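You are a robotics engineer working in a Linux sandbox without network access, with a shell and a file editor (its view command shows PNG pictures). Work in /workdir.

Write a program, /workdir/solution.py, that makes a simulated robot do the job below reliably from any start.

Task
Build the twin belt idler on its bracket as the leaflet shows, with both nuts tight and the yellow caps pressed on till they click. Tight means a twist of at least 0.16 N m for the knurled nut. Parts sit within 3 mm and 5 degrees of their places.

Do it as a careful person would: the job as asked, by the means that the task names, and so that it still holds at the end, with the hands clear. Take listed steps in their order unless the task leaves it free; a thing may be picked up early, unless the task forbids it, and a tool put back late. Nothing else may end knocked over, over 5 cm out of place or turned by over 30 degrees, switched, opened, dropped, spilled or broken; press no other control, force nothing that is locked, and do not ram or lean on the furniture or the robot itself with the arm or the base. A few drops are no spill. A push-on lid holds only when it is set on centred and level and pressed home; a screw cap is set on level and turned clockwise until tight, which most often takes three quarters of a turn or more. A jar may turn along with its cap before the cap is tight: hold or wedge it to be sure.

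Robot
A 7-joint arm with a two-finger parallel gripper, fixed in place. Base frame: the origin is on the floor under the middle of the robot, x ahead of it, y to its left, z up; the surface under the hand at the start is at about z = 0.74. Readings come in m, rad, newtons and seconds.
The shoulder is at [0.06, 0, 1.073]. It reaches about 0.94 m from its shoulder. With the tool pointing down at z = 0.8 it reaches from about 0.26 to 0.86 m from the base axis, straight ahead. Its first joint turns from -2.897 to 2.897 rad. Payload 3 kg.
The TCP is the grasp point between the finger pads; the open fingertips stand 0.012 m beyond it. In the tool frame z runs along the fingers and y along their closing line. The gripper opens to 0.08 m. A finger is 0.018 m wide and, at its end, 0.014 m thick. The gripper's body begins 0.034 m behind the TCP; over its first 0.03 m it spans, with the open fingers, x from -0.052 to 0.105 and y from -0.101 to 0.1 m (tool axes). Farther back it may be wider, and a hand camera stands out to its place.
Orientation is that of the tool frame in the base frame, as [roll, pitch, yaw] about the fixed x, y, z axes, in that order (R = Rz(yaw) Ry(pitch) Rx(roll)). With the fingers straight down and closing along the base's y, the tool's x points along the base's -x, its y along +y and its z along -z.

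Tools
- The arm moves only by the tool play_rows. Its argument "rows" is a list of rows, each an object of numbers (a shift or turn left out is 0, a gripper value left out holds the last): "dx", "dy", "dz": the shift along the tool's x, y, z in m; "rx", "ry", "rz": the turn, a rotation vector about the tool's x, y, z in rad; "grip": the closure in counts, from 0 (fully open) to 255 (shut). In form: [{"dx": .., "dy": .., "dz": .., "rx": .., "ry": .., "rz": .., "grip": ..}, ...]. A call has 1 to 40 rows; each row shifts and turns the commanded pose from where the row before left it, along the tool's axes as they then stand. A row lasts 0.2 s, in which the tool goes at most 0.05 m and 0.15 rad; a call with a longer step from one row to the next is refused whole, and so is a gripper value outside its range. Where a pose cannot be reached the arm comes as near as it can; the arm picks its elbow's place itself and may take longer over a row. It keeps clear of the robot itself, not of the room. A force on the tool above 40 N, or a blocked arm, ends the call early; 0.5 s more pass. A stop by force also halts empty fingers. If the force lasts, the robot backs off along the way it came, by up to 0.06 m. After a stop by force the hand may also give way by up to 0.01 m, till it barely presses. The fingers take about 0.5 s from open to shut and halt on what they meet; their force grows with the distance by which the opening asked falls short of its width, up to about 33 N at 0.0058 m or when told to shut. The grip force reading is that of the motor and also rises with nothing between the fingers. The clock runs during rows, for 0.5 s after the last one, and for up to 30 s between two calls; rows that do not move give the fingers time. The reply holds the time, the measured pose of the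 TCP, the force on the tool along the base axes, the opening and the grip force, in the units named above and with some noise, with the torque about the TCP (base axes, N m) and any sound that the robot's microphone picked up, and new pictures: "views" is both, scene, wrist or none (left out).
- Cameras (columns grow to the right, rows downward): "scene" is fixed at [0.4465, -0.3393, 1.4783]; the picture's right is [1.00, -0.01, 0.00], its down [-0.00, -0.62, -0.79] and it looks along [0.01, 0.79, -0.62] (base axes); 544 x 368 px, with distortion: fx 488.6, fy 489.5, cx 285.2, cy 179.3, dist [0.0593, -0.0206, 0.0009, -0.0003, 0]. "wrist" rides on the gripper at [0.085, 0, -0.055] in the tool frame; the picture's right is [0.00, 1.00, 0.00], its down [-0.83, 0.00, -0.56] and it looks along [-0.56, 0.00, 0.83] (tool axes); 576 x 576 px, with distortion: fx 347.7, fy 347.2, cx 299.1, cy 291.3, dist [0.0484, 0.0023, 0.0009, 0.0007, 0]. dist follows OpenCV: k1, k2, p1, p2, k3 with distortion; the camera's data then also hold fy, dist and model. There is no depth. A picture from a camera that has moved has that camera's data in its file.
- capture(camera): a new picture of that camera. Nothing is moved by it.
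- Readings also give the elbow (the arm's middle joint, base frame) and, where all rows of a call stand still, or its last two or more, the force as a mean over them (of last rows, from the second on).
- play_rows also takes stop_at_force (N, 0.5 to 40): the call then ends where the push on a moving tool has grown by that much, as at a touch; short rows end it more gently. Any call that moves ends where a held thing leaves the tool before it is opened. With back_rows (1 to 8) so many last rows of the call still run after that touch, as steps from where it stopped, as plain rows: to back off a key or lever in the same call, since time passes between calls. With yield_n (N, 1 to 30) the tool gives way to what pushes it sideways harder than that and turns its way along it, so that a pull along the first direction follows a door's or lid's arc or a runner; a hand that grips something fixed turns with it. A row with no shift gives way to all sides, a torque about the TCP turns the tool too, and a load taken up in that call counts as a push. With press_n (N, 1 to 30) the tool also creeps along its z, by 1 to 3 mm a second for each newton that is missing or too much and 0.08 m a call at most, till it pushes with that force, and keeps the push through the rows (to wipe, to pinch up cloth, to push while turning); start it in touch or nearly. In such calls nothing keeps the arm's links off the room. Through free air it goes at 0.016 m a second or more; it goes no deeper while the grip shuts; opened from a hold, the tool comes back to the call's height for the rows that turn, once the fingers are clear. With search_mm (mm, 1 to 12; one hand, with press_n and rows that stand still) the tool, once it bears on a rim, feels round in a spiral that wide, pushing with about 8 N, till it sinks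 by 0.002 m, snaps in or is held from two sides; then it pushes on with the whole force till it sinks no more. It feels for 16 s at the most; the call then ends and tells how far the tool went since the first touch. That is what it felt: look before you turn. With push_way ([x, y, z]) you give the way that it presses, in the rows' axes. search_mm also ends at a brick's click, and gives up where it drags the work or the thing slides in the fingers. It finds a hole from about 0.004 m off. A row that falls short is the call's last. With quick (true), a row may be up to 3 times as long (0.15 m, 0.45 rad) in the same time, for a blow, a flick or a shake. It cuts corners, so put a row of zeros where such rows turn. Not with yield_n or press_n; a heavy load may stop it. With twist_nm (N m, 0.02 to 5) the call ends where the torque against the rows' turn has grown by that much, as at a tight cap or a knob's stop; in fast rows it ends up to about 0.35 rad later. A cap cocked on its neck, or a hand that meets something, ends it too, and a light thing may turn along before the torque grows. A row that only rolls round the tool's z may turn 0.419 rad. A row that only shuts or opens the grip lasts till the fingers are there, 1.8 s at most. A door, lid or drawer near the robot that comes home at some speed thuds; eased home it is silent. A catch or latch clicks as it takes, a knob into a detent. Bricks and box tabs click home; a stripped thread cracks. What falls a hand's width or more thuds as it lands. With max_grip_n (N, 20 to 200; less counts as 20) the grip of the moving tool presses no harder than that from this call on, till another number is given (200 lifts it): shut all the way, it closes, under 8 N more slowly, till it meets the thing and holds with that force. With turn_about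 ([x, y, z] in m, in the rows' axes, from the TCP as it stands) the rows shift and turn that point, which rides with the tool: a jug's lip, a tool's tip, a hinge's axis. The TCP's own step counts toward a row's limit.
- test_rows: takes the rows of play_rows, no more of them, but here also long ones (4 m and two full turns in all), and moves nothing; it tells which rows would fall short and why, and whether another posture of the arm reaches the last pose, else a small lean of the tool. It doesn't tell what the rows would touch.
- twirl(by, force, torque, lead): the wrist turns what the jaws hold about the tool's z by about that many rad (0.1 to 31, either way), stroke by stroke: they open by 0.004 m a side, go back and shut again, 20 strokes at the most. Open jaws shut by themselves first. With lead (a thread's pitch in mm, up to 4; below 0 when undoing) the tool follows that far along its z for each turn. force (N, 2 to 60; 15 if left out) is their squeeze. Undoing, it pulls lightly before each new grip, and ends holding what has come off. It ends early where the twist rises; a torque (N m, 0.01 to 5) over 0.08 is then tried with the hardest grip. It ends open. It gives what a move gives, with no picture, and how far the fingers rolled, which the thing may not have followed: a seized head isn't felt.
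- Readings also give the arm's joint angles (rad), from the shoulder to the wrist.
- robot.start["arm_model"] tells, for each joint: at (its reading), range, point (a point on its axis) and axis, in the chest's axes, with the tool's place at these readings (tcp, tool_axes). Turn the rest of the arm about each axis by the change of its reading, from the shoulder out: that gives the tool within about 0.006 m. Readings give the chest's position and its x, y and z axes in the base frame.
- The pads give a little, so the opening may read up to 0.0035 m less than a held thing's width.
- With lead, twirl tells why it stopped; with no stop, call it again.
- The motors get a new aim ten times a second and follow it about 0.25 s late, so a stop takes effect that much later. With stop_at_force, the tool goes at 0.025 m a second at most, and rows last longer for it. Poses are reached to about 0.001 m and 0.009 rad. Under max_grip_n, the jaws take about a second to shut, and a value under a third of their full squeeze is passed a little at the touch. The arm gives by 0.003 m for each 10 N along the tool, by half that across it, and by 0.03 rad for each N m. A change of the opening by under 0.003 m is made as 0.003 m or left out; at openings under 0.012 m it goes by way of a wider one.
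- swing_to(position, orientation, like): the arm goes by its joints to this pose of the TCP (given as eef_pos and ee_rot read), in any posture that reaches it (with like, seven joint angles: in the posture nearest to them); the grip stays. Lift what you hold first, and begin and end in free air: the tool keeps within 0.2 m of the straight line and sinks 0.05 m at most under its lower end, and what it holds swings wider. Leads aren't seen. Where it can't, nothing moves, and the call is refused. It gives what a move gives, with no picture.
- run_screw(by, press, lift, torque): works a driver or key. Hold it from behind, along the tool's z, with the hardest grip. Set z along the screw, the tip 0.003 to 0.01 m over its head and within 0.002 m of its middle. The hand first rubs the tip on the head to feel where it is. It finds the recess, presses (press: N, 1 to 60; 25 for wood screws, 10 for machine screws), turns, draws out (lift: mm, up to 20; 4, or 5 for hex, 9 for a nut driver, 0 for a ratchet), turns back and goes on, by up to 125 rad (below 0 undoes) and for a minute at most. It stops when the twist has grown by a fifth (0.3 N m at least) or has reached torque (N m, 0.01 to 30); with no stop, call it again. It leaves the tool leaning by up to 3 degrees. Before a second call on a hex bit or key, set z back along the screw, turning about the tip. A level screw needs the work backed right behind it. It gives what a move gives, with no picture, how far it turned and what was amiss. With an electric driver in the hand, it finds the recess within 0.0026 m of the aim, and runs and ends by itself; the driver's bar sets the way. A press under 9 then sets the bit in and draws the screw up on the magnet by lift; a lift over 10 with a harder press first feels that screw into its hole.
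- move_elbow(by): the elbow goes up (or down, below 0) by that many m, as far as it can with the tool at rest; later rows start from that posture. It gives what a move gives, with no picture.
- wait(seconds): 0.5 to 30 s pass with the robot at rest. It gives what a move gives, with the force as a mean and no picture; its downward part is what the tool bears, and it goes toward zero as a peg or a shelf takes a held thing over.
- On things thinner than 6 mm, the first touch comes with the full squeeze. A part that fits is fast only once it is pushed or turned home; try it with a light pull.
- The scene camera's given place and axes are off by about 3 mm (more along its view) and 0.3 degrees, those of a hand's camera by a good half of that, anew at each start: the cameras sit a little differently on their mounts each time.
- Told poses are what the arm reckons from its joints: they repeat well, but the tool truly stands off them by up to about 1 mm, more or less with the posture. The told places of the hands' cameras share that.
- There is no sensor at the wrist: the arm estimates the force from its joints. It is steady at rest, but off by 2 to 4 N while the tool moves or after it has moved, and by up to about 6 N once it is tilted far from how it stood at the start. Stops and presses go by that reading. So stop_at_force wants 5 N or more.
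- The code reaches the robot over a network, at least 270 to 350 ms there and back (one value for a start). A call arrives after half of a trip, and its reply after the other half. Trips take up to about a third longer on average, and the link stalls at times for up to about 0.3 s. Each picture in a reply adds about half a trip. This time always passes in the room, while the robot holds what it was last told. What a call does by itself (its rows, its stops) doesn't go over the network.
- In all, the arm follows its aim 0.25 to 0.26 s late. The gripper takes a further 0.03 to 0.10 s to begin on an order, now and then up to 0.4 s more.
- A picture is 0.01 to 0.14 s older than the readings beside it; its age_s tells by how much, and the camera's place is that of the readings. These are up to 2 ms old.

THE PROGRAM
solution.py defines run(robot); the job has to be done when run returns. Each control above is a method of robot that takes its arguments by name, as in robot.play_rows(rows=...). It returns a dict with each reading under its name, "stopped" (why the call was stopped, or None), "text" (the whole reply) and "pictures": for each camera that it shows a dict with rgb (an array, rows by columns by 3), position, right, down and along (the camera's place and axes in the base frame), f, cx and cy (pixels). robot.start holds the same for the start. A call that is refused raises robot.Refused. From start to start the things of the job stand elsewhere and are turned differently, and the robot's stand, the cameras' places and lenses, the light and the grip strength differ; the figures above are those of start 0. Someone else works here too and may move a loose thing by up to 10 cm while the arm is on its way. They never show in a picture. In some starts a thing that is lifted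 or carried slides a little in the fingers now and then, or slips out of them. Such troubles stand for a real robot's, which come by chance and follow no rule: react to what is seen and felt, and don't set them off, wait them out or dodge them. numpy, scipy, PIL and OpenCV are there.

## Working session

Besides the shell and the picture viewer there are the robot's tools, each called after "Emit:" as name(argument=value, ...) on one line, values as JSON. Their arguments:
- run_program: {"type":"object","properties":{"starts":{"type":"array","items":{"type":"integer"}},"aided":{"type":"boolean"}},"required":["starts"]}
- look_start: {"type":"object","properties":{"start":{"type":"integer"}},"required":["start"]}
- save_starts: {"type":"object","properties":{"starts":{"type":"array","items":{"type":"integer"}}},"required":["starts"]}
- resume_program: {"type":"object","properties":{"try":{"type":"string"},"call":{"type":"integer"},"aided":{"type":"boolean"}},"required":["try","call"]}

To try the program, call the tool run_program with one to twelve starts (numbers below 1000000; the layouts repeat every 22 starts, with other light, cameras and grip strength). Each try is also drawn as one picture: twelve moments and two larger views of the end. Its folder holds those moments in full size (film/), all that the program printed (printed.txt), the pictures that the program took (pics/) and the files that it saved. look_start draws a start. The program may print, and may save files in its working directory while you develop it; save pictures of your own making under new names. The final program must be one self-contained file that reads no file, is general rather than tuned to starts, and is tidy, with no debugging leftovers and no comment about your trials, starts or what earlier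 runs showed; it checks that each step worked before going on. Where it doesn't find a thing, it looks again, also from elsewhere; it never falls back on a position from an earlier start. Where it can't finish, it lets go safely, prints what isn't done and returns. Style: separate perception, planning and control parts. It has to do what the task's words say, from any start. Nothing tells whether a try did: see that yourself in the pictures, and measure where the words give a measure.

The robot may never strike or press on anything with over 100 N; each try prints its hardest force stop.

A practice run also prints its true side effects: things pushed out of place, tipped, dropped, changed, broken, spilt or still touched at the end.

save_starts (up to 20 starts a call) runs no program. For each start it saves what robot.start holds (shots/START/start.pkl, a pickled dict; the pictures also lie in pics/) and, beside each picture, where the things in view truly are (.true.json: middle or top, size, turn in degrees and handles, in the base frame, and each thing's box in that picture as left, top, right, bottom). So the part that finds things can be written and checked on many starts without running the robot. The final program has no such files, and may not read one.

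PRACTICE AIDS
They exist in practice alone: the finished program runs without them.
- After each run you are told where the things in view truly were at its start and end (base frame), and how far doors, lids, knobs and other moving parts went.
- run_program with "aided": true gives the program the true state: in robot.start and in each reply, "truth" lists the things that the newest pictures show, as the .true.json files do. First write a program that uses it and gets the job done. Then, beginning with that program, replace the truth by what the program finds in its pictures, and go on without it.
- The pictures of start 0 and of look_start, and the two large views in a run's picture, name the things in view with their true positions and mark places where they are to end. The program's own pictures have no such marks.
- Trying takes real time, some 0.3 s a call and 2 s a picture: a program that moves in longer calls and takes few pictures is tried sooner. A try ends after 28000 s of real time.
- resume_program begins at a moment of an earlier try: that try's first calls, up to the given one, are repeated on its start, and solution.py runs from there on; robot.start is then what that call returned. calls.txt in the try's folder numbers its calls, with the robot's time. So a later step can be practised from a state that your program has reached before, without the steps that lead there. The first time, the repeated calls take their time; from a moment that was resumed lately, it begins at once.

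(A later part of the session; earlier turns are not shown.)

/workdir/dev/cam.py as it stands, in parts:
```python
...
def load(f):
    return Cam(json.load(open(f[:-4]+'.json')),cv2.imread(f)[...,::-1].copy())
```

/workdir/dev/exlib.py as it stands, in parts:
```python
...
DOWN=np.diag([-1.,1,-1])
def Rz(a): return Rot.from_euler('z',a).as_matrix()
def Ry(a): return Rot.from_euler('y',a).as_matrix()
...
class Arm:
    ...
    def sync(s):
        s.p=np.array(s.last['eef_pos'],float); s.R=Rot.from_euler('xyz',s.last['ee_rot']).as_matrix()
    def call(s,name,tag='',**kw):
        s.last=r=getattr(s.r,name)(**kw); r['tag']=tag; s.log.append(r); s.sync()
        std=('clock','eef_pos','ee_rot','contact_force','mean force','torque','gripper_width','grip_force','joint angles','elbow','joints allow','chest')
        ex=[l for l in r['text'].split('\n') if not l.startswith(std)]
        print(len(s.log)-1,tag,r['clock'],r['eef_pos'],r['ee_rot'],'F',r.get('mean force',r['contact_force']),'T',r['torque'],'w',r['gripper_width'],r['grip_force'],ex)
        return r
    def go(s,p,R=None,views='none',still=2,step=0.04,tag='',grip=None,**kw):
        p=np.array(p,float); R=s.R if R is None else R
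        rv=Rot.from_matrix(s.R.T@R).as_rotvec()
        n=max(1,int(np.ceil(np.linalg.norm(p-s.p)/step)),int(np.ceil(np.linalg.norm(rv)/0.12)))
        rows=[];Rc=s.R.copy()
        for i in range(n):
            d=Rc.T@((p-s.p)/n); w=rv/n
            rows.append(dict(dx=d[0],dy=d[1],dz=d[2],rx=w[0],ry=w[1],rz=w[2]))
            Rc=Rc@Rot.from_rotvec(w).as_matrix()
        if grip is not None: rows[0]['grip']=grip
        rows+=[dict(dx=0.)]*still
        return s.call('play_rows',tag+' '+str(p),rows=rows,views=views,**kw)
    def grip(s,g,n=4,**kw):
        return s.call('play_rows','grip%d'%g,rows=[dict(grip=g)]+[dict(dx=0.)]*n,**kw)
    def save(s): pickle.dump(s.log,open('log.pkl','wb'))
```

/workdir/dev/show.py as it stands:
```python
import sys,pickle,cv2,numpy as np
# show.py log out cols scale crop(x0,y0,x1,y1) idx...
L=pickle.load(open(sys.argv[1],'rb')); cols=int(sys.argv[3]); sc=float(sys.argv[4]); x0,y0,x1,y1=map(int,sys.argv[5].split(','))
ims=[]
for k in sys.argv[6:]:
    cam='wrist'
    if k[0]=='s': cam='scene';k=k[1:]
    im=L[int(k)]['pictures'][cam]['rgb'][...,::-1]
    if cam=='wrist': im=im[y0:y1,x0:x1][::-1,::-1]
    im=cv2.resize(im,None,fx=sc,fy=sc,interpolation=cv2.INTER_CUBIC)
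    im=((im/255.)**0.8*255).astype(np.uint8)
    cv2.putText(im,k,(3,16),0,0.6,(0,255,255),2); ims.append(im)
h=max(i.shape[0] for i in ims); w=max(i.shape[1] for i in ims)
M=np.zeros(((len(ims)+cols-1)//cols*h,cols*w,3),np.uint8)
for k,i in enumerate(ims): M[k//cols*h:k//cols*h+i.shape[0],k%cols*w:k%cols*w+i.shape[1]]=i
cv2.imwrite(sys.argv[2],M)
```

View /workdir/pics/t.png

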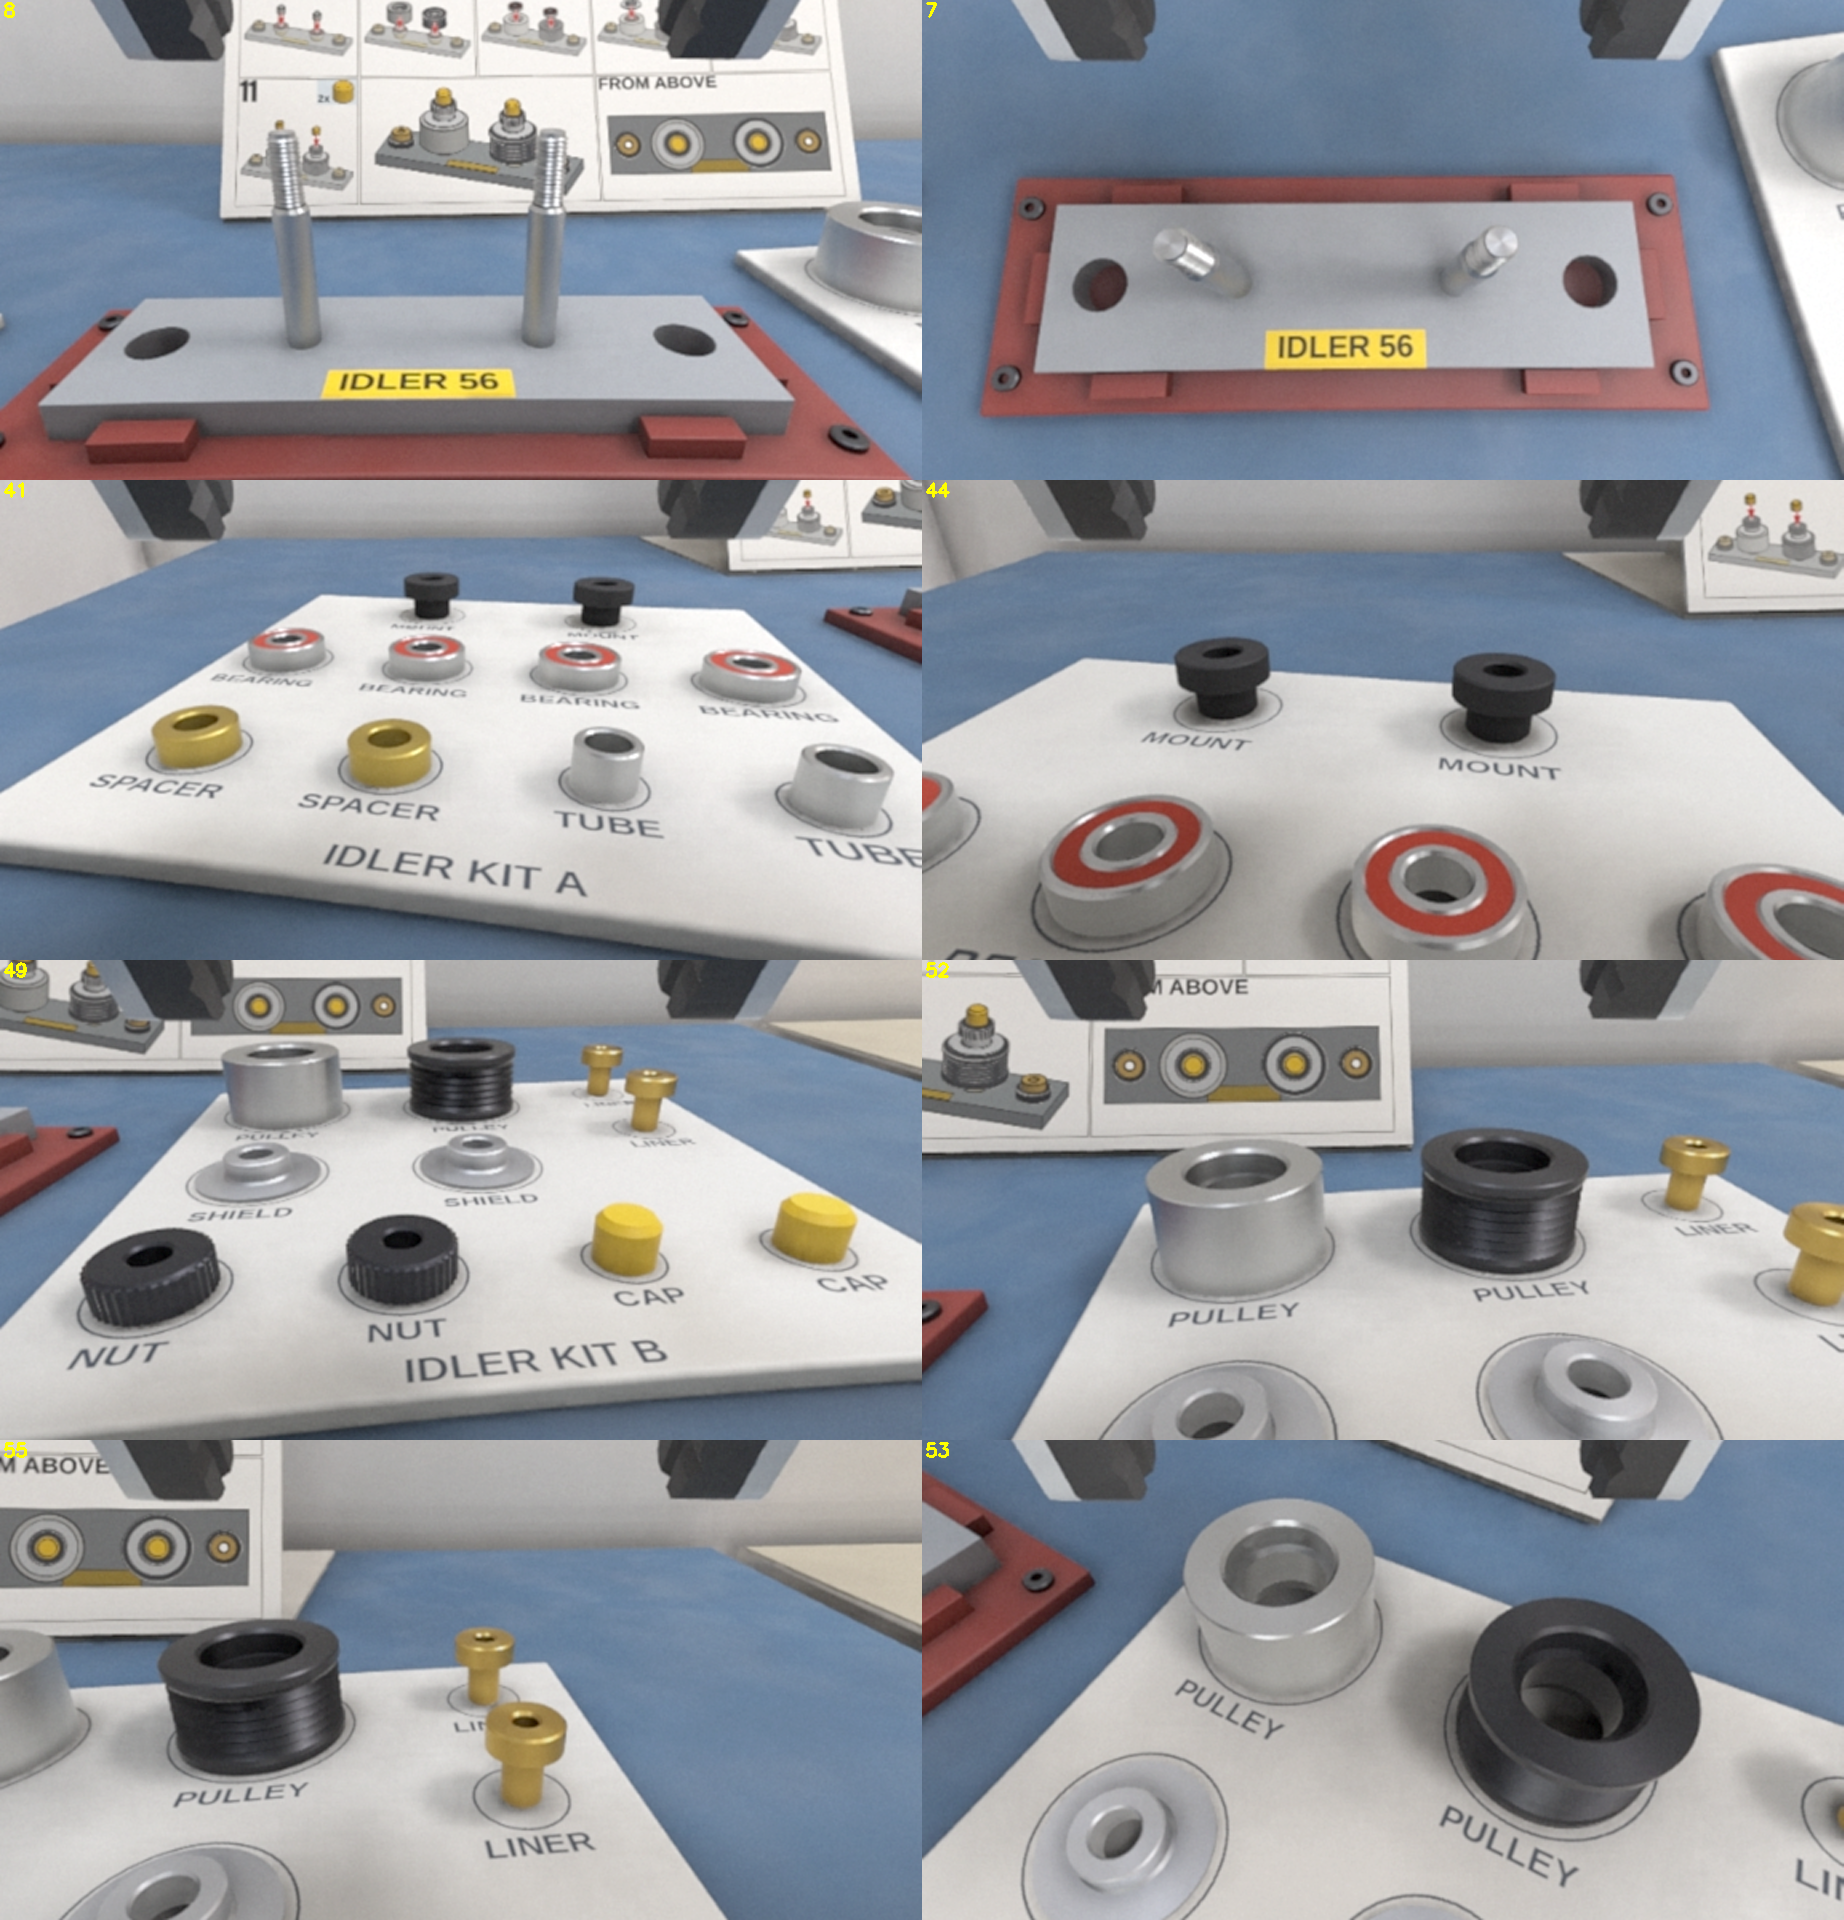

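```bash
cd /workdir; cat > dev/ba.py <<'E'
import pickle,numpy as np,cv2,sys
from scipy.spatial.transform import Rotation as Rot
from scipy.optimize import least_squares
from scipy.ndimage import map_coordinates
np.set_printoptions(precision=3,suppress=True,linewidth=200)
class V:
    def __init__(s,p):
        s.rgb=p['rgb']; s.f=s.rgb.astype(np.float32); s.pos0=np.array(p['position'],float)
        U,_,W=np.linalg.svd(np.array([p['right'],p['down'],p['along']],float).T); s.R0=U@W
        s.K=np.array([[p['f'],0,p['cx']],[0,p['fy'],p['cy']],[0,0,1]]); s.d=np.array(p['dist'],float); s.set(np.zeros(6))
    def set(s,m):
        s.pos=s.pos0+s.R0@m[:3]; s.R=s.R0@Rot.from_rotvec(m[3:]).as_matrix(); return s
    def proj(s,P):
        c=(np.atleast_2d(P)-s.pos)@s.R; x=c[:,0]/c[:,2]; y=c[:,1]/c[:,2]; r=x*x+y*y; k1,k2,p1,p2,k3=s.d
        g=1+k1*r+k2*r*r
        return np.c_[s.K[0,0]*(x*g+2*p1*x*y+p2*(r+2*x*x))+s.K[0,2],s.K[1,1]*(y*g+p1*(r+2*y*y)+2*p2*x*y)+s.K[1,2]]
    def ray(s,uv):
        n=cv2.undistortPoints(np.array(uv,float).reshape(-1,1,2),s.K,s.d)[:,0]
        return np.c_[n,np.ones(len(n))]@s.R.T
    def edges(s,P,T,rng):
        uv=s.proj(P); t=s.proj(P+1e-4*T)-uv; t/=np.linalg.norm(t,axis=1)[:,None]; n=np.c_[t[:,1],-t[:,0]]
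        o=np.arange(-rng-1,rng+1.01,0.25)
        prof=0
        for a in (-1,0,1):
            q=uv[:,None]+o[None,:,None]*n[:,None]+a*t[:,None]
            prof=prof+cv2.remap(s.f,q[...,0].astype(np.float32),q[...,1].astype(np.float32),cv2.INTER_CUBIC)/3
        g=np.linalg.norm(prof[:,8:]-prof[:,:-8],axis=2); oo=o[4:-4]
        k=np.clip(g.argmax(1),1,len(oo)-2); i=np.arange(len(k))
        a,b,c=g[i,k-1],g[i,k],g[i,k+1]
        off=oo[k]+0.25*np.clip(0.5*(a-c)/(a-2*b+c-1e-6),-1,1)
        ok=(b>12)&(b>=a)&(b>=c)&(uv.min(1)>rng+3)&(uv[:,0]<572-rng)
        return uv+off[:,None]*n,n,ok
def tri(obs):
    A=np.zeros((3,3));b=np.zeros(3)
    for v,uv in obs:
        r=v.ray([uv])[0]; r/=np.linalg.norm(r); M=np.eye(3)-np.outer(r,r); A+=M; b+=M@v.pos
    return np.linalg.solve(A,b)
def seg(a,b,n):
    a=np.array(a,float);b=np.array(b,float); t=np.linspace(.04,.96,n)[:,None]
    return a+(b-a)*t,np.tile((b-a)/np.linalg.norm(b-a),(n,1))
def circ(c,r,n):
    a=np.arange(n)*2*np.pi/n
    return np.array(c)+r*np.c_[np.cos(a),np.sin(a),0*a],np.c_[-np.sin(a),np.cos(a),0*a]
E
cat > dev/ba1.py <<'E'
from ba import *
L=pickle.load(open('/workdir/runs/005_start8/log.pkl','rb'))
Vs={i:V(L[i]['pictures']['wrist']) for i in range(0,13)}
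def px(x,y): return (575-(x/1.6),429-y/1.6)
for a,b in (((147,299),(1057,205)),((704,296),(1633,201)),((40,405),(1035,372)),((794,398),(1655,367)),((157,342),(1100,284)),((685,340),(1590,281)),((282,133),(1171,244)),((552,131),(1500,243)),((328,371),(1266,331)),((515,397),(1428,367)),((114,320),(1033,207))):
    print(1000*tri([(Vs[8],px(*a)),(Vs[7],px(b[0]-922,b[1]))]))
E
cd dev; python3 ba1.py
```

```text
[772.539 161.731 763.053]
[773.327 -66.204 763.473]
[709.132 161.432 762.847]
[709.808 -65.249 764.111]
[741.033 142.269 763.191]
[741.479 -45.826 763.318]
[740.721  90.509 838.993]
[740.572   7.157 839.722]
[722.876  78.478 763.571]
[709.589  18.233 763.733]
[774.782 177.853 751.867]
```

```bash
cd /workdir; cat > dev/ba1.py <<'E'
from ba import *
L=pickle.load(open('/workdir/runs/005_start8/log.pkl','rb'))
Vs={i:V(L[i]['pictures']['wrist']) for i in range(1,13)}
# geometry: half len, half wid, hole y, hole r, label half, label x0, label x1
def model(g):
    hl,hw,hy,hr,lh,l1=g[:6]
    fs=[seg([hw,-hl,0],[hw,hl,0],40),seg([-hw,-hl,0],[-hw,-0.035,0],15),seg([-hw,hl,0],[-hw,0.035,0],15),seg([-hw,hl,0],[hw,hl,0],20),seg([-hw,-hl,0],[hw,-hl,0],20),
        circ([0,hy,0],hr,30),circ([0,-hy,0],hr,30),seg([l1,-lh,0],[l1,lh,0],20),seg([l1,lh,0],[-hw,lh,0],6),seg([l1,-lh,0],[-hw,-lh,0],6)]
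    return np.vstack([f[0] for f in fs]),np.vstack([f[1] for f in fs]),np.concatenate([[i]*len(f[0]) for i,f in enumerate(fs)])
def world(x):
    P,T,k=model(x[10:]); R=Rot.from_euler('z',x[9]).as_matrix(); return P@R.T+x[6:9],T@R.T,k
x=np.r_[np.zeros(6),0.7412,0.048,0.7634,0.003,0.114,0.032,0.094,0.0095,0.03,-0.0185]
# coarse mount from yellow label centroid
def lab(v):
    r=v.f; m=((r[...,0]+r[...,1])/2-r[...,2]>90).astype(np.uint8); m=cv2.morphologyEx(m,cv2.MORPH_CLOSE,np.ones((7,7)))
    n,l,s,c=cv2.connectedComponentsWithStats(m); e=v.proj([0.716,0.048,0.7634])[0]
    return c[1+np.argmin(np.linalg.norm(c[1:]-e,axis=1))]
C={i:lab(v) for i,v in Vs.items()}
r=least_squares(lambda y:np.r_[np.concatenate([Vs[i].set(y[:6]).proj(y[6:])[0]-C[i] for i in Vs]),y[3:6]/0.003],np.r_[np.zeros(6),0.716,0.048,0.7634]);print(r.x*1000,r.fun.std())
x[:6]=r.x[:6]; x[6:9]=r.x[6:]+[0.025,0,0]
for rng in (5,4,3,2,2):
    P,T,k=world(x); M={i:v.set(x[:6]).edges(P,T,rng) for i,v in Vs.items()}
    def res(x,ids=Vs):
        P,T,k=world(x); return np.concatenate([((Vs[i].set(x[:6]).proj(P)-M[i][0])*M[i][1]).sum(1)[M[i][2]] for i in ids])
    r=least_squares(res,x,loss='cauchy',f_scale=0.4,x_scale=1e-3); x=r.x; print(x*1000,np.median(abs(r.fun)))
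np.save('x8.npy',x)
for i in Vs:
    f=lambda d:res(x+np.r_[np.zeros(6),d,np.zeros(6)],[i])
    r=least_squares(f,np.zeros(4),loss='cauchy',f_scale=0.3,x_scale=1e-3); kk=k[M[i][2]]
    print(i,r.x*1000,np.median(abs(r.fun)).round(3),np.array([np.median(r.fun[kk==j]) for j in range(10)]).round(2))
for ids in ([1,2,4,6],[2,4,6],[1,3,5],[2,6,7,8],[1,4,11,12],[2,6,8]):
    r=least_squares(lambda d:np.r_[res(x+np.r_[d,np.zeros(6)],ids)],np.zeros(10),loss='cauchy',f_scale=0.3,x_scale=1e-3); print(ids,r.x*1000)
E
cd dev; python3 ba1.py 2>&1 | grep -v Warn
```

```text
  return _methods._mean(a, axis=axis, dtype=dtype,
  ret = ret.dtype.type(ret / rcount)
[  0.782   0.878   1.596   0.453   0.43    1.628 717.834  49.313 762.586] 0.932544767516301
[  0.459   0.12   -0.613   4.505   1.365   5.363 740.7    49.319 762.893  -1.872 114.126  32.023  94.136  10.159  30.09  -17.845] 0.19876944712904349
[  0.476   0.123  -0.64    4.491   1.312   5.351 740.707  49.327 762.895  -1.865 114.145  32.03   94.131  10.195  30.085 -17.821] 0.19497843442537274
[  0.474   0.133  -0.648   4.471   1.311   5.388 740.71   49.325 762.915  -1.901 114.142  32.029  94.127  10.195  30.09  -17.813] 0.1871362200895172
[  0.469   0.136  -0.657   4.465   1.319   5.464 740.709  49.326 762.926  -1.962 114.143  32.029  94.127  10.195  30.091 -17.807] 0.18217673680621754
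[  0.469   0.139  -0.657   4.473   1.319   5.457 740.71   49.325 762.926  -1.955 114.142  32.029  94.127  10.196  30.087 -17.805] 0.18219189623244036
1 [ 0.043  0.013  0.149 -0.337] 0.077 [ 0.02 -0.03  0.07 -0.03 -0.02 -0.1  -0.13 -1.75 -0.01 -0.01]
2 [ 0.052  0.007 -0.162  0.782] 0.07 [ 0.02 -0.05  0.06  0.03  0.01 -0.12  0.03 -0.05  0.39  0.36]
3 [-0.045  0.202  0.063  0.485] 0.074 [-0.05  0.02  0.07 -0.02 -0.02 -0.01  0.08  0.03  0.32  0.1 ]
4 [ 0.06   0.053 -0.163  0.258] 0.076 [ 0.01  0.03  0.15  0.02 -0.08  0.01 -0.01  0.04  0.2  -0.09]
5 [-0.036 -0.145  0.173  0.005] 0.076 [-0.06  0.03  0.02 -0.   -0.06  0.13 -0.02  0.01 -0.08 -0.26]
6 [ 0.067  0.067  0.12  -0.479] 0.07 [ 0.    0.01 -0.01 -0.05 -0.05  0.08 -0.13 -0.07 -0.16 -0.24]
7 [-0.206  0.089  0.016  0.014] 0.073 [ 0.03  0.12  0.09  0.04 -0.03  0.03  0.05 -0.2   0.2  -0.08]
8 [-0.39   0.476  0.155 -0.276] 0.096 [-0.02 -0.07  0.05 -0.06 -0.03 -0.17 -0.17  0.62 -0.06 -0.43]
9 [-0.103 -0.123 -0.397  1.235] 0.076 [-0.06 -0.03  0.06 -0.02  0.03 -0.16 -0.02  0.12  0.27  0.23]
10 [ 0.008 -0.059  0.339 -0.349] 0.088 [-0.02 -0.04  0.08 -0.04 -0.02 -0.09 -0.15  0.12 -0.1  -0.13]
11 [-0.024 -0.114  0.158 -0.077] 0.087 [-0.09  0.18  0.04 -0.04   nan -0.1    nan  0.02 -0.03 -0.11]
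12 [ 0.058 -0.167 -0.11  -0.013] 0.077 [-0.01  0.06  0.01   nan  0.01  0.12 -0.   -0.08  0.29  0.13]
[1, 2, 4, 6] [-0.142 -2.465  3.927  0.566  0.285  0.428  0.129 -0.013 -4.778 -0.208]
[2, 4, 6] [ -0.099 -15.55   22.672  -0.838  -0.144   1.479   0.117  -0.051 -27.476  -1.31 ]
[1, 3, 5] [  -0.644 -293.978  431.869   -1.478   16.8    -24.748    0.503    3.255 -522.14    30.073]
[2, 6, 7, 8] [-0.65   0.119 -0.113 -0.283  2.593 -3.16   0.011 -0.029  0.212  4.034]
[1, 4, 11, 12] [ 500.354  -47.602  234.292   -1.12    -0.344    0.645   92.299  500.159 -220.832   -0.668]
[2, 6, 8] [-1.091 -1.023  0.532 -2.701  4.496 -3.538 -0.024 -0.042 -0.533  5.646]
```

```bash
cd /workdir; cat dev/exlib.py > solution.py; cat >> solution.py <<'E'
def run(robot):
    a=Arm(robot)
    a.go([0.70,0.05,0.92],DOWN)
    p=a.p.copy(); R=a.R.copy()
    def mv(steps,still=1):
        nonlocal p,R
        rows=[]
        for s in steps:
            s=np.r_[s,np.zeros(6-len(s))]
            rows.append(dict(zip(('dx','dy','dz','rx','ry','rz'),map(float,s))))
            p=p+R@s[:3]; R=R@Rot.from_rotvec(s[3:]).as_matrix()
        r=robot.play_rows(rows=rows+[dict(dx=0)]*still); a.last=r; a.sync()
        print(len(steps),np.array(steps[-1])*1000,'err',((a.p-p)*1000).round(1),(Rot.from_matrix(R.T@a.R).as_rotvec()*1000).round(0),r['contact_force'])
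    for k in range(2):
        mv([(0,.04,0)]*3);mv([(0,-.04,0)]*3);mv([(0,0,.004)]);mv([(0,0,-.004)])
        mv([(.04,0,0)]*2);mv([(-.04,0,0)]*2);mv([(0,0,.004)]);mv([(0,0,-.004)])
    for k in range(4):
        mv([(0.0003,0,.004)]);mv([(0,0.0003,-.004)])
    for k in range(3):
        mv([(0,0,.001)]*5)
    for k in range(3):
        mv([(0,0,-.0025)]*2)
    for k in range(2):
        mv([(0,0,0,0,0,.1)]*3);mv([(0,0,0,0,0,-.1)]*3);mv([(0,0,.004)]);mv([(0,0,0,0,.1,0)]*2);mv([(0,0,0,0,-.1,0)]*2);mv([(0,0,-.004)])
    for k in range(4):
        mv([(0,0,.004,0,0.002,.06),(0,0,-.004,0,0,-.06)])
    for k in range(5):
        mv([(0,0,.004*(-1)**k,0,-0.003,0)])
    def test(P,Rg):
        d=a.R.T@(P-a.p); w=Rot.from_matrix(a.R.T@Rg).as_rotvec()
        return robot.test_rows(rows=[dict(dx=d[0],dy=d[1],dz=d[2],rx=w[0],ry=w[1],rz=w[2]),dict(dx=0)])
    r=test(np.array([0.86,0,0.77]),DOWN); print(r)
    r=test(np.array([0.90,0,0.77]),DOWN); print(r)
    a.go([0.6,0.05,0.92],Rz(1.5)@DOWN);a.go([0.6,0.05,0.92],Rz(3.14)@DOWN,'both')
    a.go([0.7,0.2,0.88],Rz(0.3)@Ry(-0.5)@Rz(3.14)@DOWN,'both')
    print(a.last['joint angles'])
    a.go([0.6,0.0,0.92],Rz(3.14)@DOWN)
    for t in (0,5,10,15,20,25,30,35,40):
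        lo,hi=0.75,0.95
        for k in range(7):
            m=(lo+hi)/2
            r=test(np.array([0.06+m,0,0.765]),Ry(-np.radians(t))@Rz(3.14)@DOWN)
            if 'short' in r['text'] and 'short by' in r['text']: hi=m
            else: lo=m
        print(t,lo)
    a.save()
E
```

```text
(no output)
```

Emit:
run_program(starts=[8], aided=true)

```text
start 8: the program ran to its end; ended at 117 s after 121 calls; force stops 0; side effects: none; picture: runs/006_start8/film.png
truly, at the start (base frame, m): spacer ring middle [0.631, 0.476, 0.753], turned -100.0 degrees; ball bearing middle [0.711, 0.469, 0.753], turned -100.0 degrees; ball bearing middle [0.689, 0.347, 0.753], turned -100.0 degrees; distance tube middle [0.609, 0.358, 0.755], turned -100.0 degrees; plain pulley middle [0.809, -0.166, 0.764], turned -83.0 degrees; dust shield middle [0.727, -0.176, 0.753], turned -83.0 degrees; rubber mount middle [0.781, 0.408, 0.758], turned -100.0 degrees; mount liner middle [0.841, -0.334, 0.761], turned -83.0 degrees; spacer ring middle [0.62, 0.417, 0.753], turned -100.0 degrees; ball bearing middle [0.7, 0.408, 0.753], turned -100.0 degrees; ball bearing middle [0.678, 0.286, 0.753], turned -100.0 degrees; distance tube middle [0.599, 0.304, 0.755], turned -100.0 degrees; ribbed pulley middle [0.819, -0.256, 0.764], turned -83.0 degrees; dust shield middle [0.737, -0.26, 0.753], turned -83.0 degrees; rubber mount middle [0.765, 0.319, 0.758], turned -100.0 degrees; mount liner middle [0.781, -0.341, 0.761], turned -83.0 degrees
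truly, at the end (base frame, m): spacer ring middle [0.631, 0.476, 0.753], turned -100.0 degrees; ball bearing middle [0.689, 0.347, 0.753], turned -100.0 degrees; distance tube middle [0.609, 0.358, 0.755], turned -100.0 degrees; plain pulley middle [0.809, -0.166, 0.764], turned -83.0 degrees; dust shield middle [0.727, -0.176, 0.753], turned -83.0 degrees; mount liner middle [0.841, -0.334, 0.761], turned -83.0 degrees; spacer ring middle [0.62, 0.417, 0.753], turned -100.0 degrees; ball bearing middle [0.7, 0.408, 0.753], turned -100.0 degrees; ball bearing middle [0.678, 0.286, 0.753], turned -100.0 degrees; distance tube middle [0.599, 0.304, 0.755], turned -100.0 degrees; ribbed pulley middle [0.819, -0.256, 0.764], turned -83.0 degrees; dust shield middle [0.737, -0.26, 0.753], turned -83.0 degrees; mount liner middle [0.781, -0.341, 0.761], turned -83.0 degrees; knurled nut middle [0.652, -0.173, 0.754], turned -83.0 degrees; thread cap middle [0.667, -0.299, 0.755], turned -83.0 degrees; knurled nut middle [0.66, -0.236, 0.754], turned -83.0 degrees
foot_top_z': [0.748, 0.762]}, {'name': 'plain pulley', 'centre': [0.809, -0.166, 0.764], 'size': [0.056, 0.056, 0.032], 'yaw': -83.0, 'tilt': 0, 'foot_top_z': [0.748, 0.78]}, {'name': 'dust shield', 'centre': [0.727, -0.176, 0.753], 'size': [0.046, 0.046, 0.01], 'yaw': -83.0, 'tilt': 0, 'foot_top_z': [0.748, 0.758]}, {'name': 'rubber mount', 'centre': [0.781, 0.408, 0.758], 'size': [0.03, 0.03, 0.021], 'yaw': -100.0, 'tilt': 0, 'foot_top_z': [0.748, 0.769]}, {'name': 'mount liner', 'centre': [0.841, -0.334, 0.761], 'size': [0.022, 0.022, 0.026], 'yaw': -83.0, 'tilt': 0, 'foot_top_z': [0.748, 0.774]}, {'name': 'spacer ring', 'centre': [0.62, 0.417, 0.753], 'size': [0.024, 0.024, 0.01], 'yaw': -100.0, 'tilt': 0, 'foot_top_z':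 [0.748, 0.758]}, {'name': 'ball bearing', 'centre': [0.7, 0.408, 0.753], 'size': [0.032, 0.032, 0.01], 'yaw': -100.0, 'tilt': 0, 'foot_top_z': [0.748, 0.758]}, {'name': 'ball bearing', 'centre': [0.678, 0.286, 0.753], 'size': [0.032, 0.032, 0.01], 'yaw': -100.0, 'tilt': 0, 'foot_top_z': [0.748, 0.758]}, {'name': 'distance tube', 'centre': [0.599, 0.304, 0.755], 'size': [0.018, 0.018, 0.014], 'yaw': -100.0, 'tilt': 0, 'foot_top_z': [0.748, 0.762]}, {'name': 'ribbed pulley', 'centre': [0.819, -0.256, 0.764], 'size': [0.056, 0.056, 0.032], 'yaw': -83.0, 'tilt': 0, 'foot_top_z': [0.748, 0.78]}, {'name': 'dust shield', 'centre': [0.737, -0.26, 0.753], 'size': [0.046, 0.046, 0.01], 'yaw': -83.0, 'tilt': 0, 'foot_top_z': [0.748, 0.758]}, {'name': 'rubber mount', 'centre': [0.765, 0.319, 0.758], 'size': [0.03, 0.03, 0.021], 'yaw': -100.0, 'tilt': 0, 'foot_top_z': [0.748, 0.769]}, {'name': 'mount liner', 'centre': [0.781, -0.341, 0.761], 'size': [0.022, 0.022, 0.026], 'yaw': -83.0, 'tilt': 0, 'foot_top_z': [0.748, 0.774]}], 'pictures': {}}
2  [0.6  0.05 0.92] 83.6 [0.6002, 0.05, 0.9182] [-3.135, 0.005, -1.643] F [1.39, 0.94, 0.76] T [0.15, 0.27, -0.19] w 0.08 0.0 []
3  [0.6  0.05 0.92] 87.7 [0.5999, 0.05, 0.9201] [-3.141, 0.0, 0.002] F [-0.46, 0.39, 1.51] T [0.11, 0.03, -0.06] w 0.08 0.0 []
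4  [0.7  0.2  0.88] 90.4 [0.6999, 0.2003, 0.8797] [3.138, -0.496, 0.3] F [-1.9, -0.62, 1.16] T [0.4, -0.02, -0.03] w 0.08 0.1 []
[0.134, 0.524, 0.119, 2.068, -0.442, 0.063, -2.784]
5  [0.6  0.   0.92] 93.2 [0.5997, 0.0004, 0.9189] [-3.138, 0.002, -0.004] F [-0.85, 1.86, -0.12] T [-0.07, 0.2, -0.01] w 0.08 0.1 []
0 0.8031250000000001
5 0.81875
10 0.8343749999999999
15 0.8484375
20 0.8609375
25 0.8703125
30 0.8796875
35 0.8859374999999999
40 0.8921874999999999
```

```bash
cd /workdir; cut -c1-400 runs/006*/printed.txt | head -54; python3 dev/show.py runs/006_start8/log.pkl pics/t.png 2 1.3 0,0,576,576 s3 s4 3 4
```

```text
1  [0.7  0.05 0.92] 2.9 [0.7001, 0.0498, 0.9206] [-3.14, 0.002, -3.14] F [-0.73, 0.4, -1.08] T [0.25, 0.11, -0.07] w 0.08 0.0 []
3 [ 0. 40.  0.] err [0.3 0.7 0.4] [ 0.  2. -0.] [-1.5, 0.9, -1.1]
3 [  0. -40.   0.] err [0.  1.3 0.2] [ 0.  2. -0.] [-0.5, -0.1, 0.6]
1 [0. 0. 4.] err [ 0.2 -0.3 -0.1] [-1. -0.  0.] [0.5, 2.4, -0.8]
1 [ 0.  0. -4.] err [ 0.2 -0.2  0.5] [-1. -0.  0.] [-1.5, 1.8, -1.6]
2 [40.  0.  0.] err [-0.6  0.8  0.1] [0. 0. 0.] [0.7, 0.2, -1.4]
2 [-40.   0.   0.] err [ 0.  -0.4  0.2] [-1.  2. -0.] [-1.9, 1.2, -0.2]
1 [0. 0. 4.] err [ 0.1  0.  -0.1] [-1.  2. -0.] [-0.9, 0.8, 0.2]
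1 [ 0.  0. -4.] err [0. 0. 0.] [-1. -0.  0.] [-2.0, 0.7, -1.7]
3 [ 0. 40.  0.] err [0.4 0.7 0.2] [ 0.  2. -0.] [-0.5, 1.0, -1.1]
3 [  0. -40.   0.] err [0.2 0.  0.5] [-1. -0.  0.] [-0.9, 0.8, 0.0]
1 [0. 0. 4.] err [-0.   0.4  0.3] [-1.  2. -0.] [-0.5, 0.5, 1.4]
1 [ 0.  0. -4.] err [0.  0.4 0.2] [-1. -0.  0.] [-1.8, 0.3, 0.5]
2 [40.  0.  0.] err [-0.6  0.9 -0. ] [-1. -0.  0.] [0.2, 0.3, 0.2]
2 [-40.   0.   0.] err [ 0.2  0.1 -0.2] [-1.  2. -0.] [-2.4, -1.4, 0.9]
1 [0. 0. 4.] err [-0.   0.1 -0.1] [-1.  2. -0.] [-0.9, -0.4, 0.1]
1 [ 0.  0. -4.] err [ 0.1  0.2 -0.1] [-1. -0.  0.] [-0.7, 0.0, -0.1]
1 [0.3 0.  4. ] err [0.4 0.2 0.2] [-1.  2. -0.] [-0.2, 1.4, 1.9]
1 [ 0.   0.3 -4. ] err [ 0.2 -0.1  0.4] [-1. -0.  0.] [0.4, 1.9, 0.7]
1 [0.3 0.  4. ] err [ 0.1 -0.2 -0.1] [-1.  2. -0.] [0.9, -1.1, 1.6]
1 [ 0.   0.3 -4. ] err [ 0.4 -0.3 -0.2] [-1. -0.  0.] [0.8, 1.6, -0.3]
1 [0.3 0.  4. ] err [-0.   0.3 -0.3] [-1.  2. -0.] [-1.2, -1.3, 1.3]
1 [ 0.   0.3 -4. ] err [-0.2 -0.2  0. ] [-1. -0.  0.] [-0.7, 1.3, 0.9]
1 [0.3 0.  4. ] err [0.1 0.  0. ] [-1.  2. -0.] [0.5, -0.4, 2.1]
1 [ 0.   0.3 -4. ] err [-0.1 -0.2  0.1] [-1. -0.  0.] [-0.5, 0.1, -0.2]
5 [0. 0. 1.] err [-0.  -0.3  0.2] [-1.  2. -0.] [-1.4, -2.0, 1.1]
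5 [0. 0. 1.] err [ 0.1 -0.2  0.2] [-1.  2. -0.] [-1.0, 1.4, 2.3]
5 [0. 0. 1.] err [-0.2  0.3  0.4] [-1. -0.  0.] [0.3, 1.2, 1.3]
2 [ 0.   0.  -2.5] err [-0.3  0.4  0.3] [-1. -0.  0.] [-0.2, -0.7, -0.8]
2 [ 0.   0.  -2.5] err [-0.4  0.5  0.4] [-1. -0.  0.] [1.6, 0.7, -0.2]
2 [ 0.   0.  -2.5] err [-0.3  0.4  0.3] [-1. -0.  0.] [0.5, 0.2, -1.4]
3 [  0.   0.   0.   0.   0. 100.] err [-0.2  0.1  0.5] [-0.  0.  2.] [-0.4, 0.9, 0.1]
3 [   0.    0.    0.    0.    0. -100.] err [0.3 0.1 0.4] [-1. -0. -0.] [1.5, 0.4, 0.6]
1 [0. 0. 4.] err [0.3 0.3 0.3] [-1.  0.  2.] [-0.4, 1.2, -0.9]
2 [  0.   0.   0.   0. 100.   0.] err [-0.2  0.6  0.3] [2. 3. 2.] [-1.8, 2.4, -0.2]
2 [   0.    0.    0.    0. -100.    0.] err [-0.   0.3  0.5] [-5. -0.  2.] [0.3, -0.5, 0.6]
1 [ 0.  0. -4.] err [-0.1  0.1  0. ] [-3.  2.  2.] [-0.3, -0.1, -0.5]
3 [  0.   0.   0.   0.   0. 100.] err [0.2 0.4 0.1] [-7.  0.  2.] [0.1, 0.3, 0.3]
3 [   0.    0.    0.    0.    0. -100.] err [-0.3  0.4 -0.1] [-5. -0. -0.] [-1.9, 0.9, 0.6]
1 [0. 0. 4.] err [-0.2  0.5  0.2] [-5.  2.  2.] [0.6, 1.8, 3.1]
2 [  0.   0.   0.   0. 100.   0.] err [-0.3  0.6  0.3] [-4.  1.  2.] [1.7, 1.4, 2.2]
2 [   0.    0.    0.    0. -100.    0.] err [ 0.2 -0.2  0.7] [-1. -0. -0.] [-1.4, 0.4, -0.3]
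1 [ 0.  0. -4.] err [0.6 0.6 0.1] [-1. -0. -0.] [-1.3, -1.1, -0.3]
2 [  0.   0.  -4.   0.   0. -60.] err [0.6 0.5 0.2] [-1. -2.  3.] [0.0, 0.8, -1.5]
2 [  0.   0.  -4.   0.   0. -60.] err [-0.1 -0.1  0.4] [-1. -4. -0.] [0.6, -0.6, -1.2]
2 [  0.   0.  -4.   0.   0. -60.] err [-0.1  0.2 -0.2] [-5. -1.  5.] [-1.3, 1.1, -0.2]
2 [  0.   0.  -4.   0.   0. -60.] err [-0.1  0.3  0.3] [-5. -3.  2.] [0.4, 0.0, 0.1]
1 [ 0.  0.  4.  0. -3.  0.] err [-0.   0.7  0.1] [-5.  2.  2.] [-0.2, 1.6, 1.9]
1 [ 0.  0. -4.  0. -3.  0.] err [-0.1  0.2  0.6] [-5.  5.  2.] [-0.9, -0.4, 0.7]
1 [ 0.  0.  4.  0. -3.  0.] err [0.3 0.3 0.3] [0. 2. 1.] [-1.1, -0.4, 1.8]
1 [ 0.  0. -4.  0. -3.  0.] err [-0.   0.2  0.2] [0. 3. 1.] [-0.5, 2.9, -0.4]
1 [ 0.  0.  4.  0. -3.  0.] err [0.3 0.2 0.4] [0. 8. 1.] [-0.1, -0.8, 2.4]
{'stopped': None, 'text': 'every row is in reach', 'every row is in reach': '', 'truth': [{'name': 'spacer ring', 'centre': [0.631, 0.476, 0.753], 'size': [0.024, 0.024, 0.01], 'yaw': -100.0, 'tilt': 0, 'foot_top_z': [0.748, 0.758]}, {'name': 'ball bearing', 'centre': [0.711, 0.469, 0.753], 'size': [0.032, 0.032, 0.01], 'yaw': -100.0, 'tilt': 0, 'foot_top_z': [0.748, 0.758]}, {'name': 'ball bearin
{'stopped': None, 'text': 'would fall short: row 1, 2 (row 1: the arm is stretched; short by 0.044 m and 0.0 rad; no clear posture reaches the last pose from here)', 'would fall short': 'row 1, 2 (row 1: the arm is stretched; short by 0.044 m and 0.0 rad; no clear posture reaches the last pose from here)', 'truth': [{'name': 'spacer ring', 'centre': [0.631, 0.476, 0.753], 'size': [0.024, 0.024, 0.
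```

View /workdir/pics/t.png

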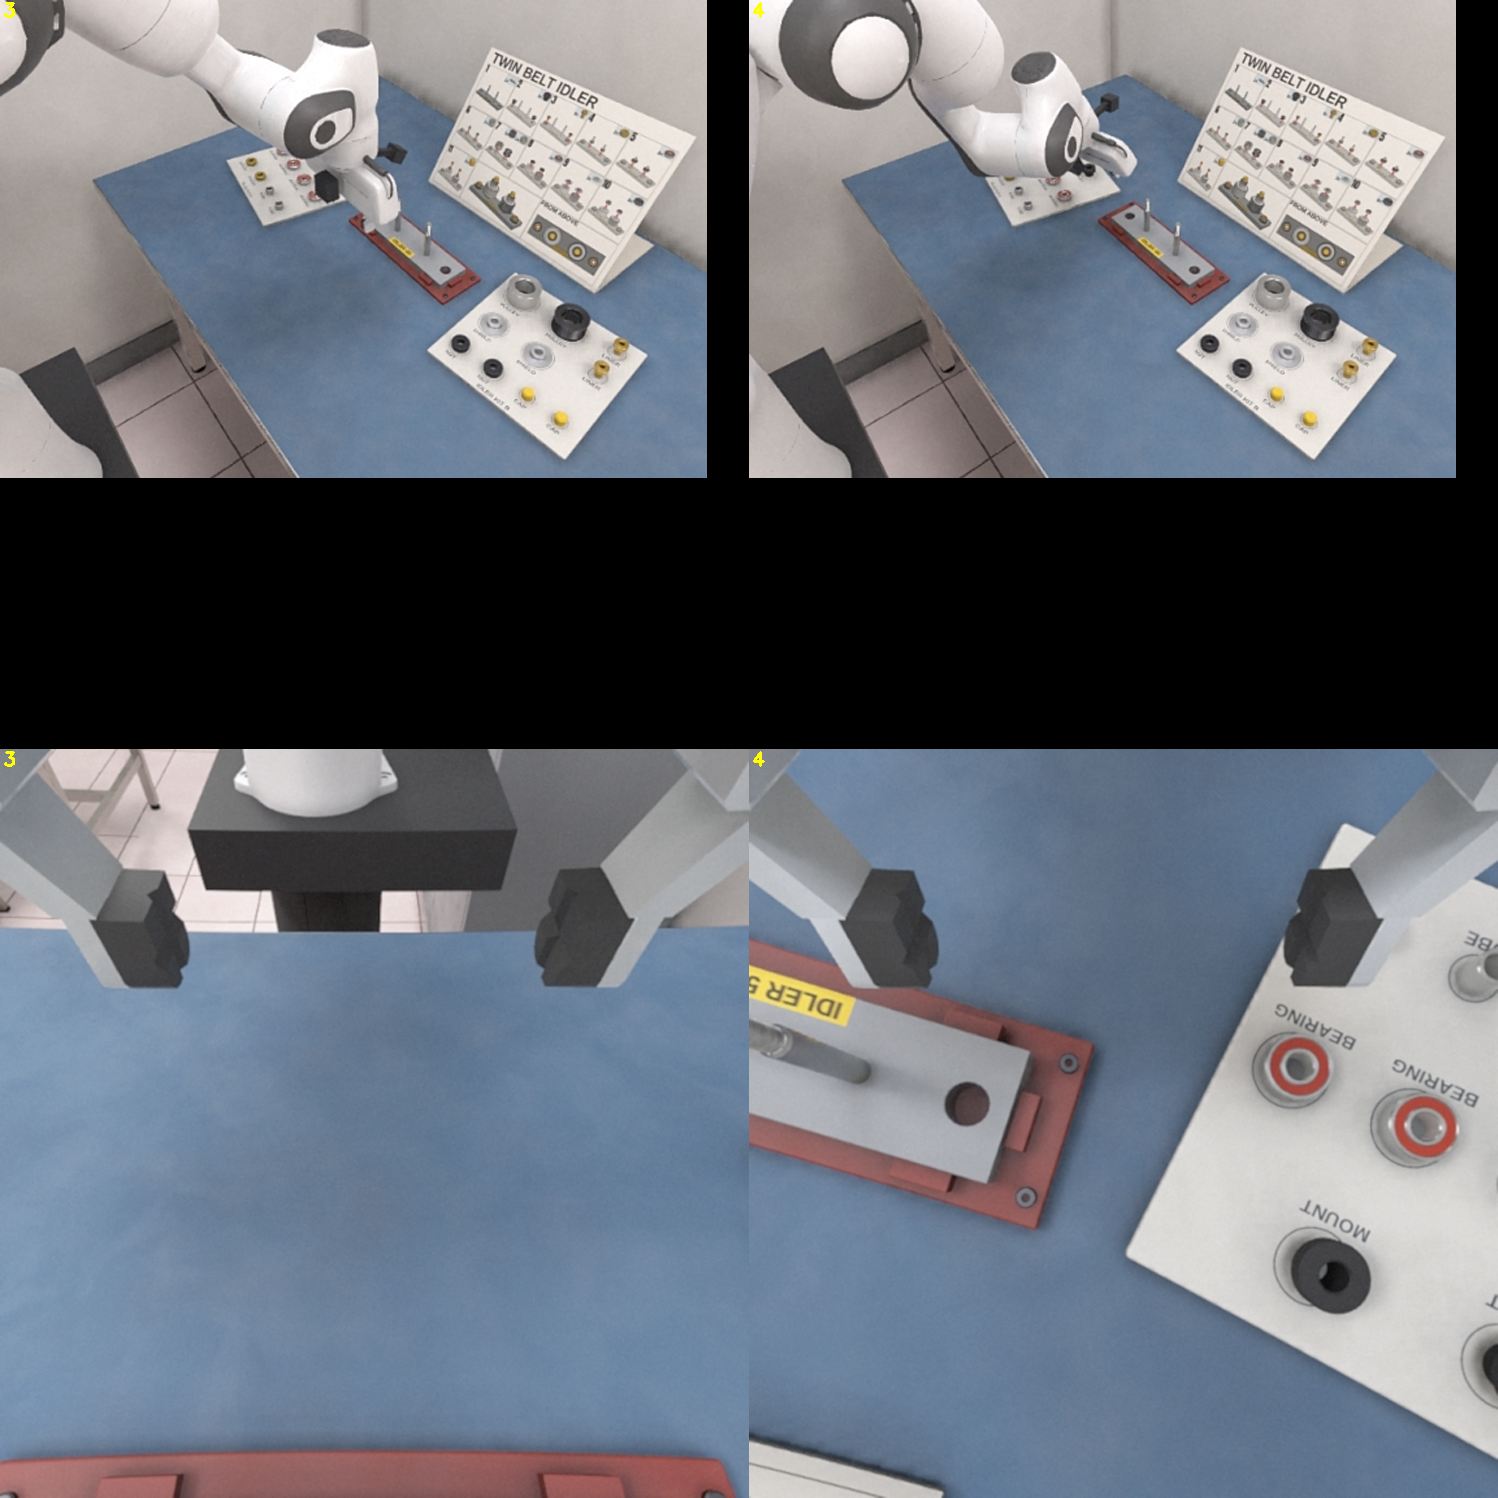

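```bash
cd /workdir; python3 - <<'E'
s=open('dev/exlib.py').read()
s=s.replace("np.set_printoptions","_f=open('log.txt','w')\ndef print(*a): _f.write(' '.join(map(str,a))+'\\n'); _f.flush()\nnp.set_printoptions",1)
s=s.replace("        return s.call('play_rows',tag+' '+str(p),rows=rows,views=views,**kw)","""        r=s.call('play_rows',tag+' %.4f'%p[2],rows=rows,views=views,**kw)
        if not r['stopped'] and 'press_n' not in kw:
            g=0.0 if blind else 0.5
            s.p=p+g*(s.p-p); s.R=R@Rot.from_rotvec(0.6*g*Rot.from_matrix(R.T@s.R).as_rotvec()).as_matrix()
        return r""").replace("grip=None,**kw):\n        p=","grip=None,blind=False,**kw):\n        p=")
s=s.replace("        return s.call('play_rows','grip%d'%g,rows=[dict(grip=g)]+[dict(dx=0.)]*n,**kw)","        p,R=s.p,s.R; r=s.call('play_rows','grip%d'%g,rows=[dict(grip=g)]+[dict(dx=0.)]*n,**kw); s.p,s.R=p,R; return r")
s=s.replace("r['clock'],r['eef_pos'],r['ee_rot'],'F',r.get('mean force',r['contact_force']),'T',r['torque'],","r['eef_pos'],'F',r['contact_force'],")
s+='''
def cnt(w): return int(np.clip(round(255*(1-w/0.08)),0,255))
BR=np.array([0.74071,0.04933,0.7629])
def at(y,z=0): return BR+Rz(-0.002)@np.array([0,y,z])
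Z=np.array([0,0,1.])
def pick(a,xy,dia,tip,R=DOWN):
    p=np.array([xy[0],xy[1],0.748+tip+0.012])
    a.go([a.p[0],a.p[1],0.885],R); a.go([xy[0],xy[1],0.86],R,grip=cnt(dia+0.014))
    a.go(p+0.05*Z,R,'wrist',tag='hover'); a.go(p,R,'wrist',step=0.015,tag='down'); a.grip(255,views='wrist'); a.go([p[0],p[1],0.885],R,step=0.03)
'''
open('dev/exlib.py','w').write(s)
E
cat dev/exlib.py > solution.py; cat >> solution.py <<'E'
def run(robot):
    a=Arm(robot)
    a.go([0.65,0.2,0.95],DOWN)
    def put(y,tip,ztop,zend,dia):
        o=(tip+0.012)*Z
        a.go(np.r_[at(y)[:2],0.885],DOWN)
        a.go(at(y,ztop+0.006)+o,DOWN,'wrist',step=0.02,tag='above')
        a.go(at(y,zend)+o,DOWN,'wrist',step=0.002,tag='insert',stop_at_force=7,blind=True)
    def release(dia):
        a.grip(cnt(dia+0.012),views='wrist'); a.go(a.p+0.03*Z,step=0.01,views='wrist')
    def press(n,k=10):
        a.call('play_rows','press%d'%n,rows=[dict(dx=0.)]*k,press_n=n,views='wrist')
    pick(a,(0.765,0.319),0.03,0.013); put(0.094,0.013,0,-0.014,0.03); press(12); press(22); release(0.03)
    pick(a,(0.781,-0.341),0.022,0.019); put(0.094,0.019,0.009,-0.011,0.022); press(12); press(22); release(0.022)
    pick(a,(0.62,0.417),0.024,0.002); put(0.042,0.002,0.076,0.031,0.024); release(0.024)
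    pick(a,(0.678,0.286),0.032,0.002); put(0.042,0.002,0.076,0.031,0.032); release(0.032)
    pick(a,(0.599,0.304),0.018,0.005); put(0.042,0.005,0.076,0.028,0.018); release(0.018)
    pick(a,(0.809,-0.166),0.056,0.022); put(0.042,0.022,0.076,0.010,0.056); press(12); release(0.056)
    a.save()
E
```

```text
(no output)
```

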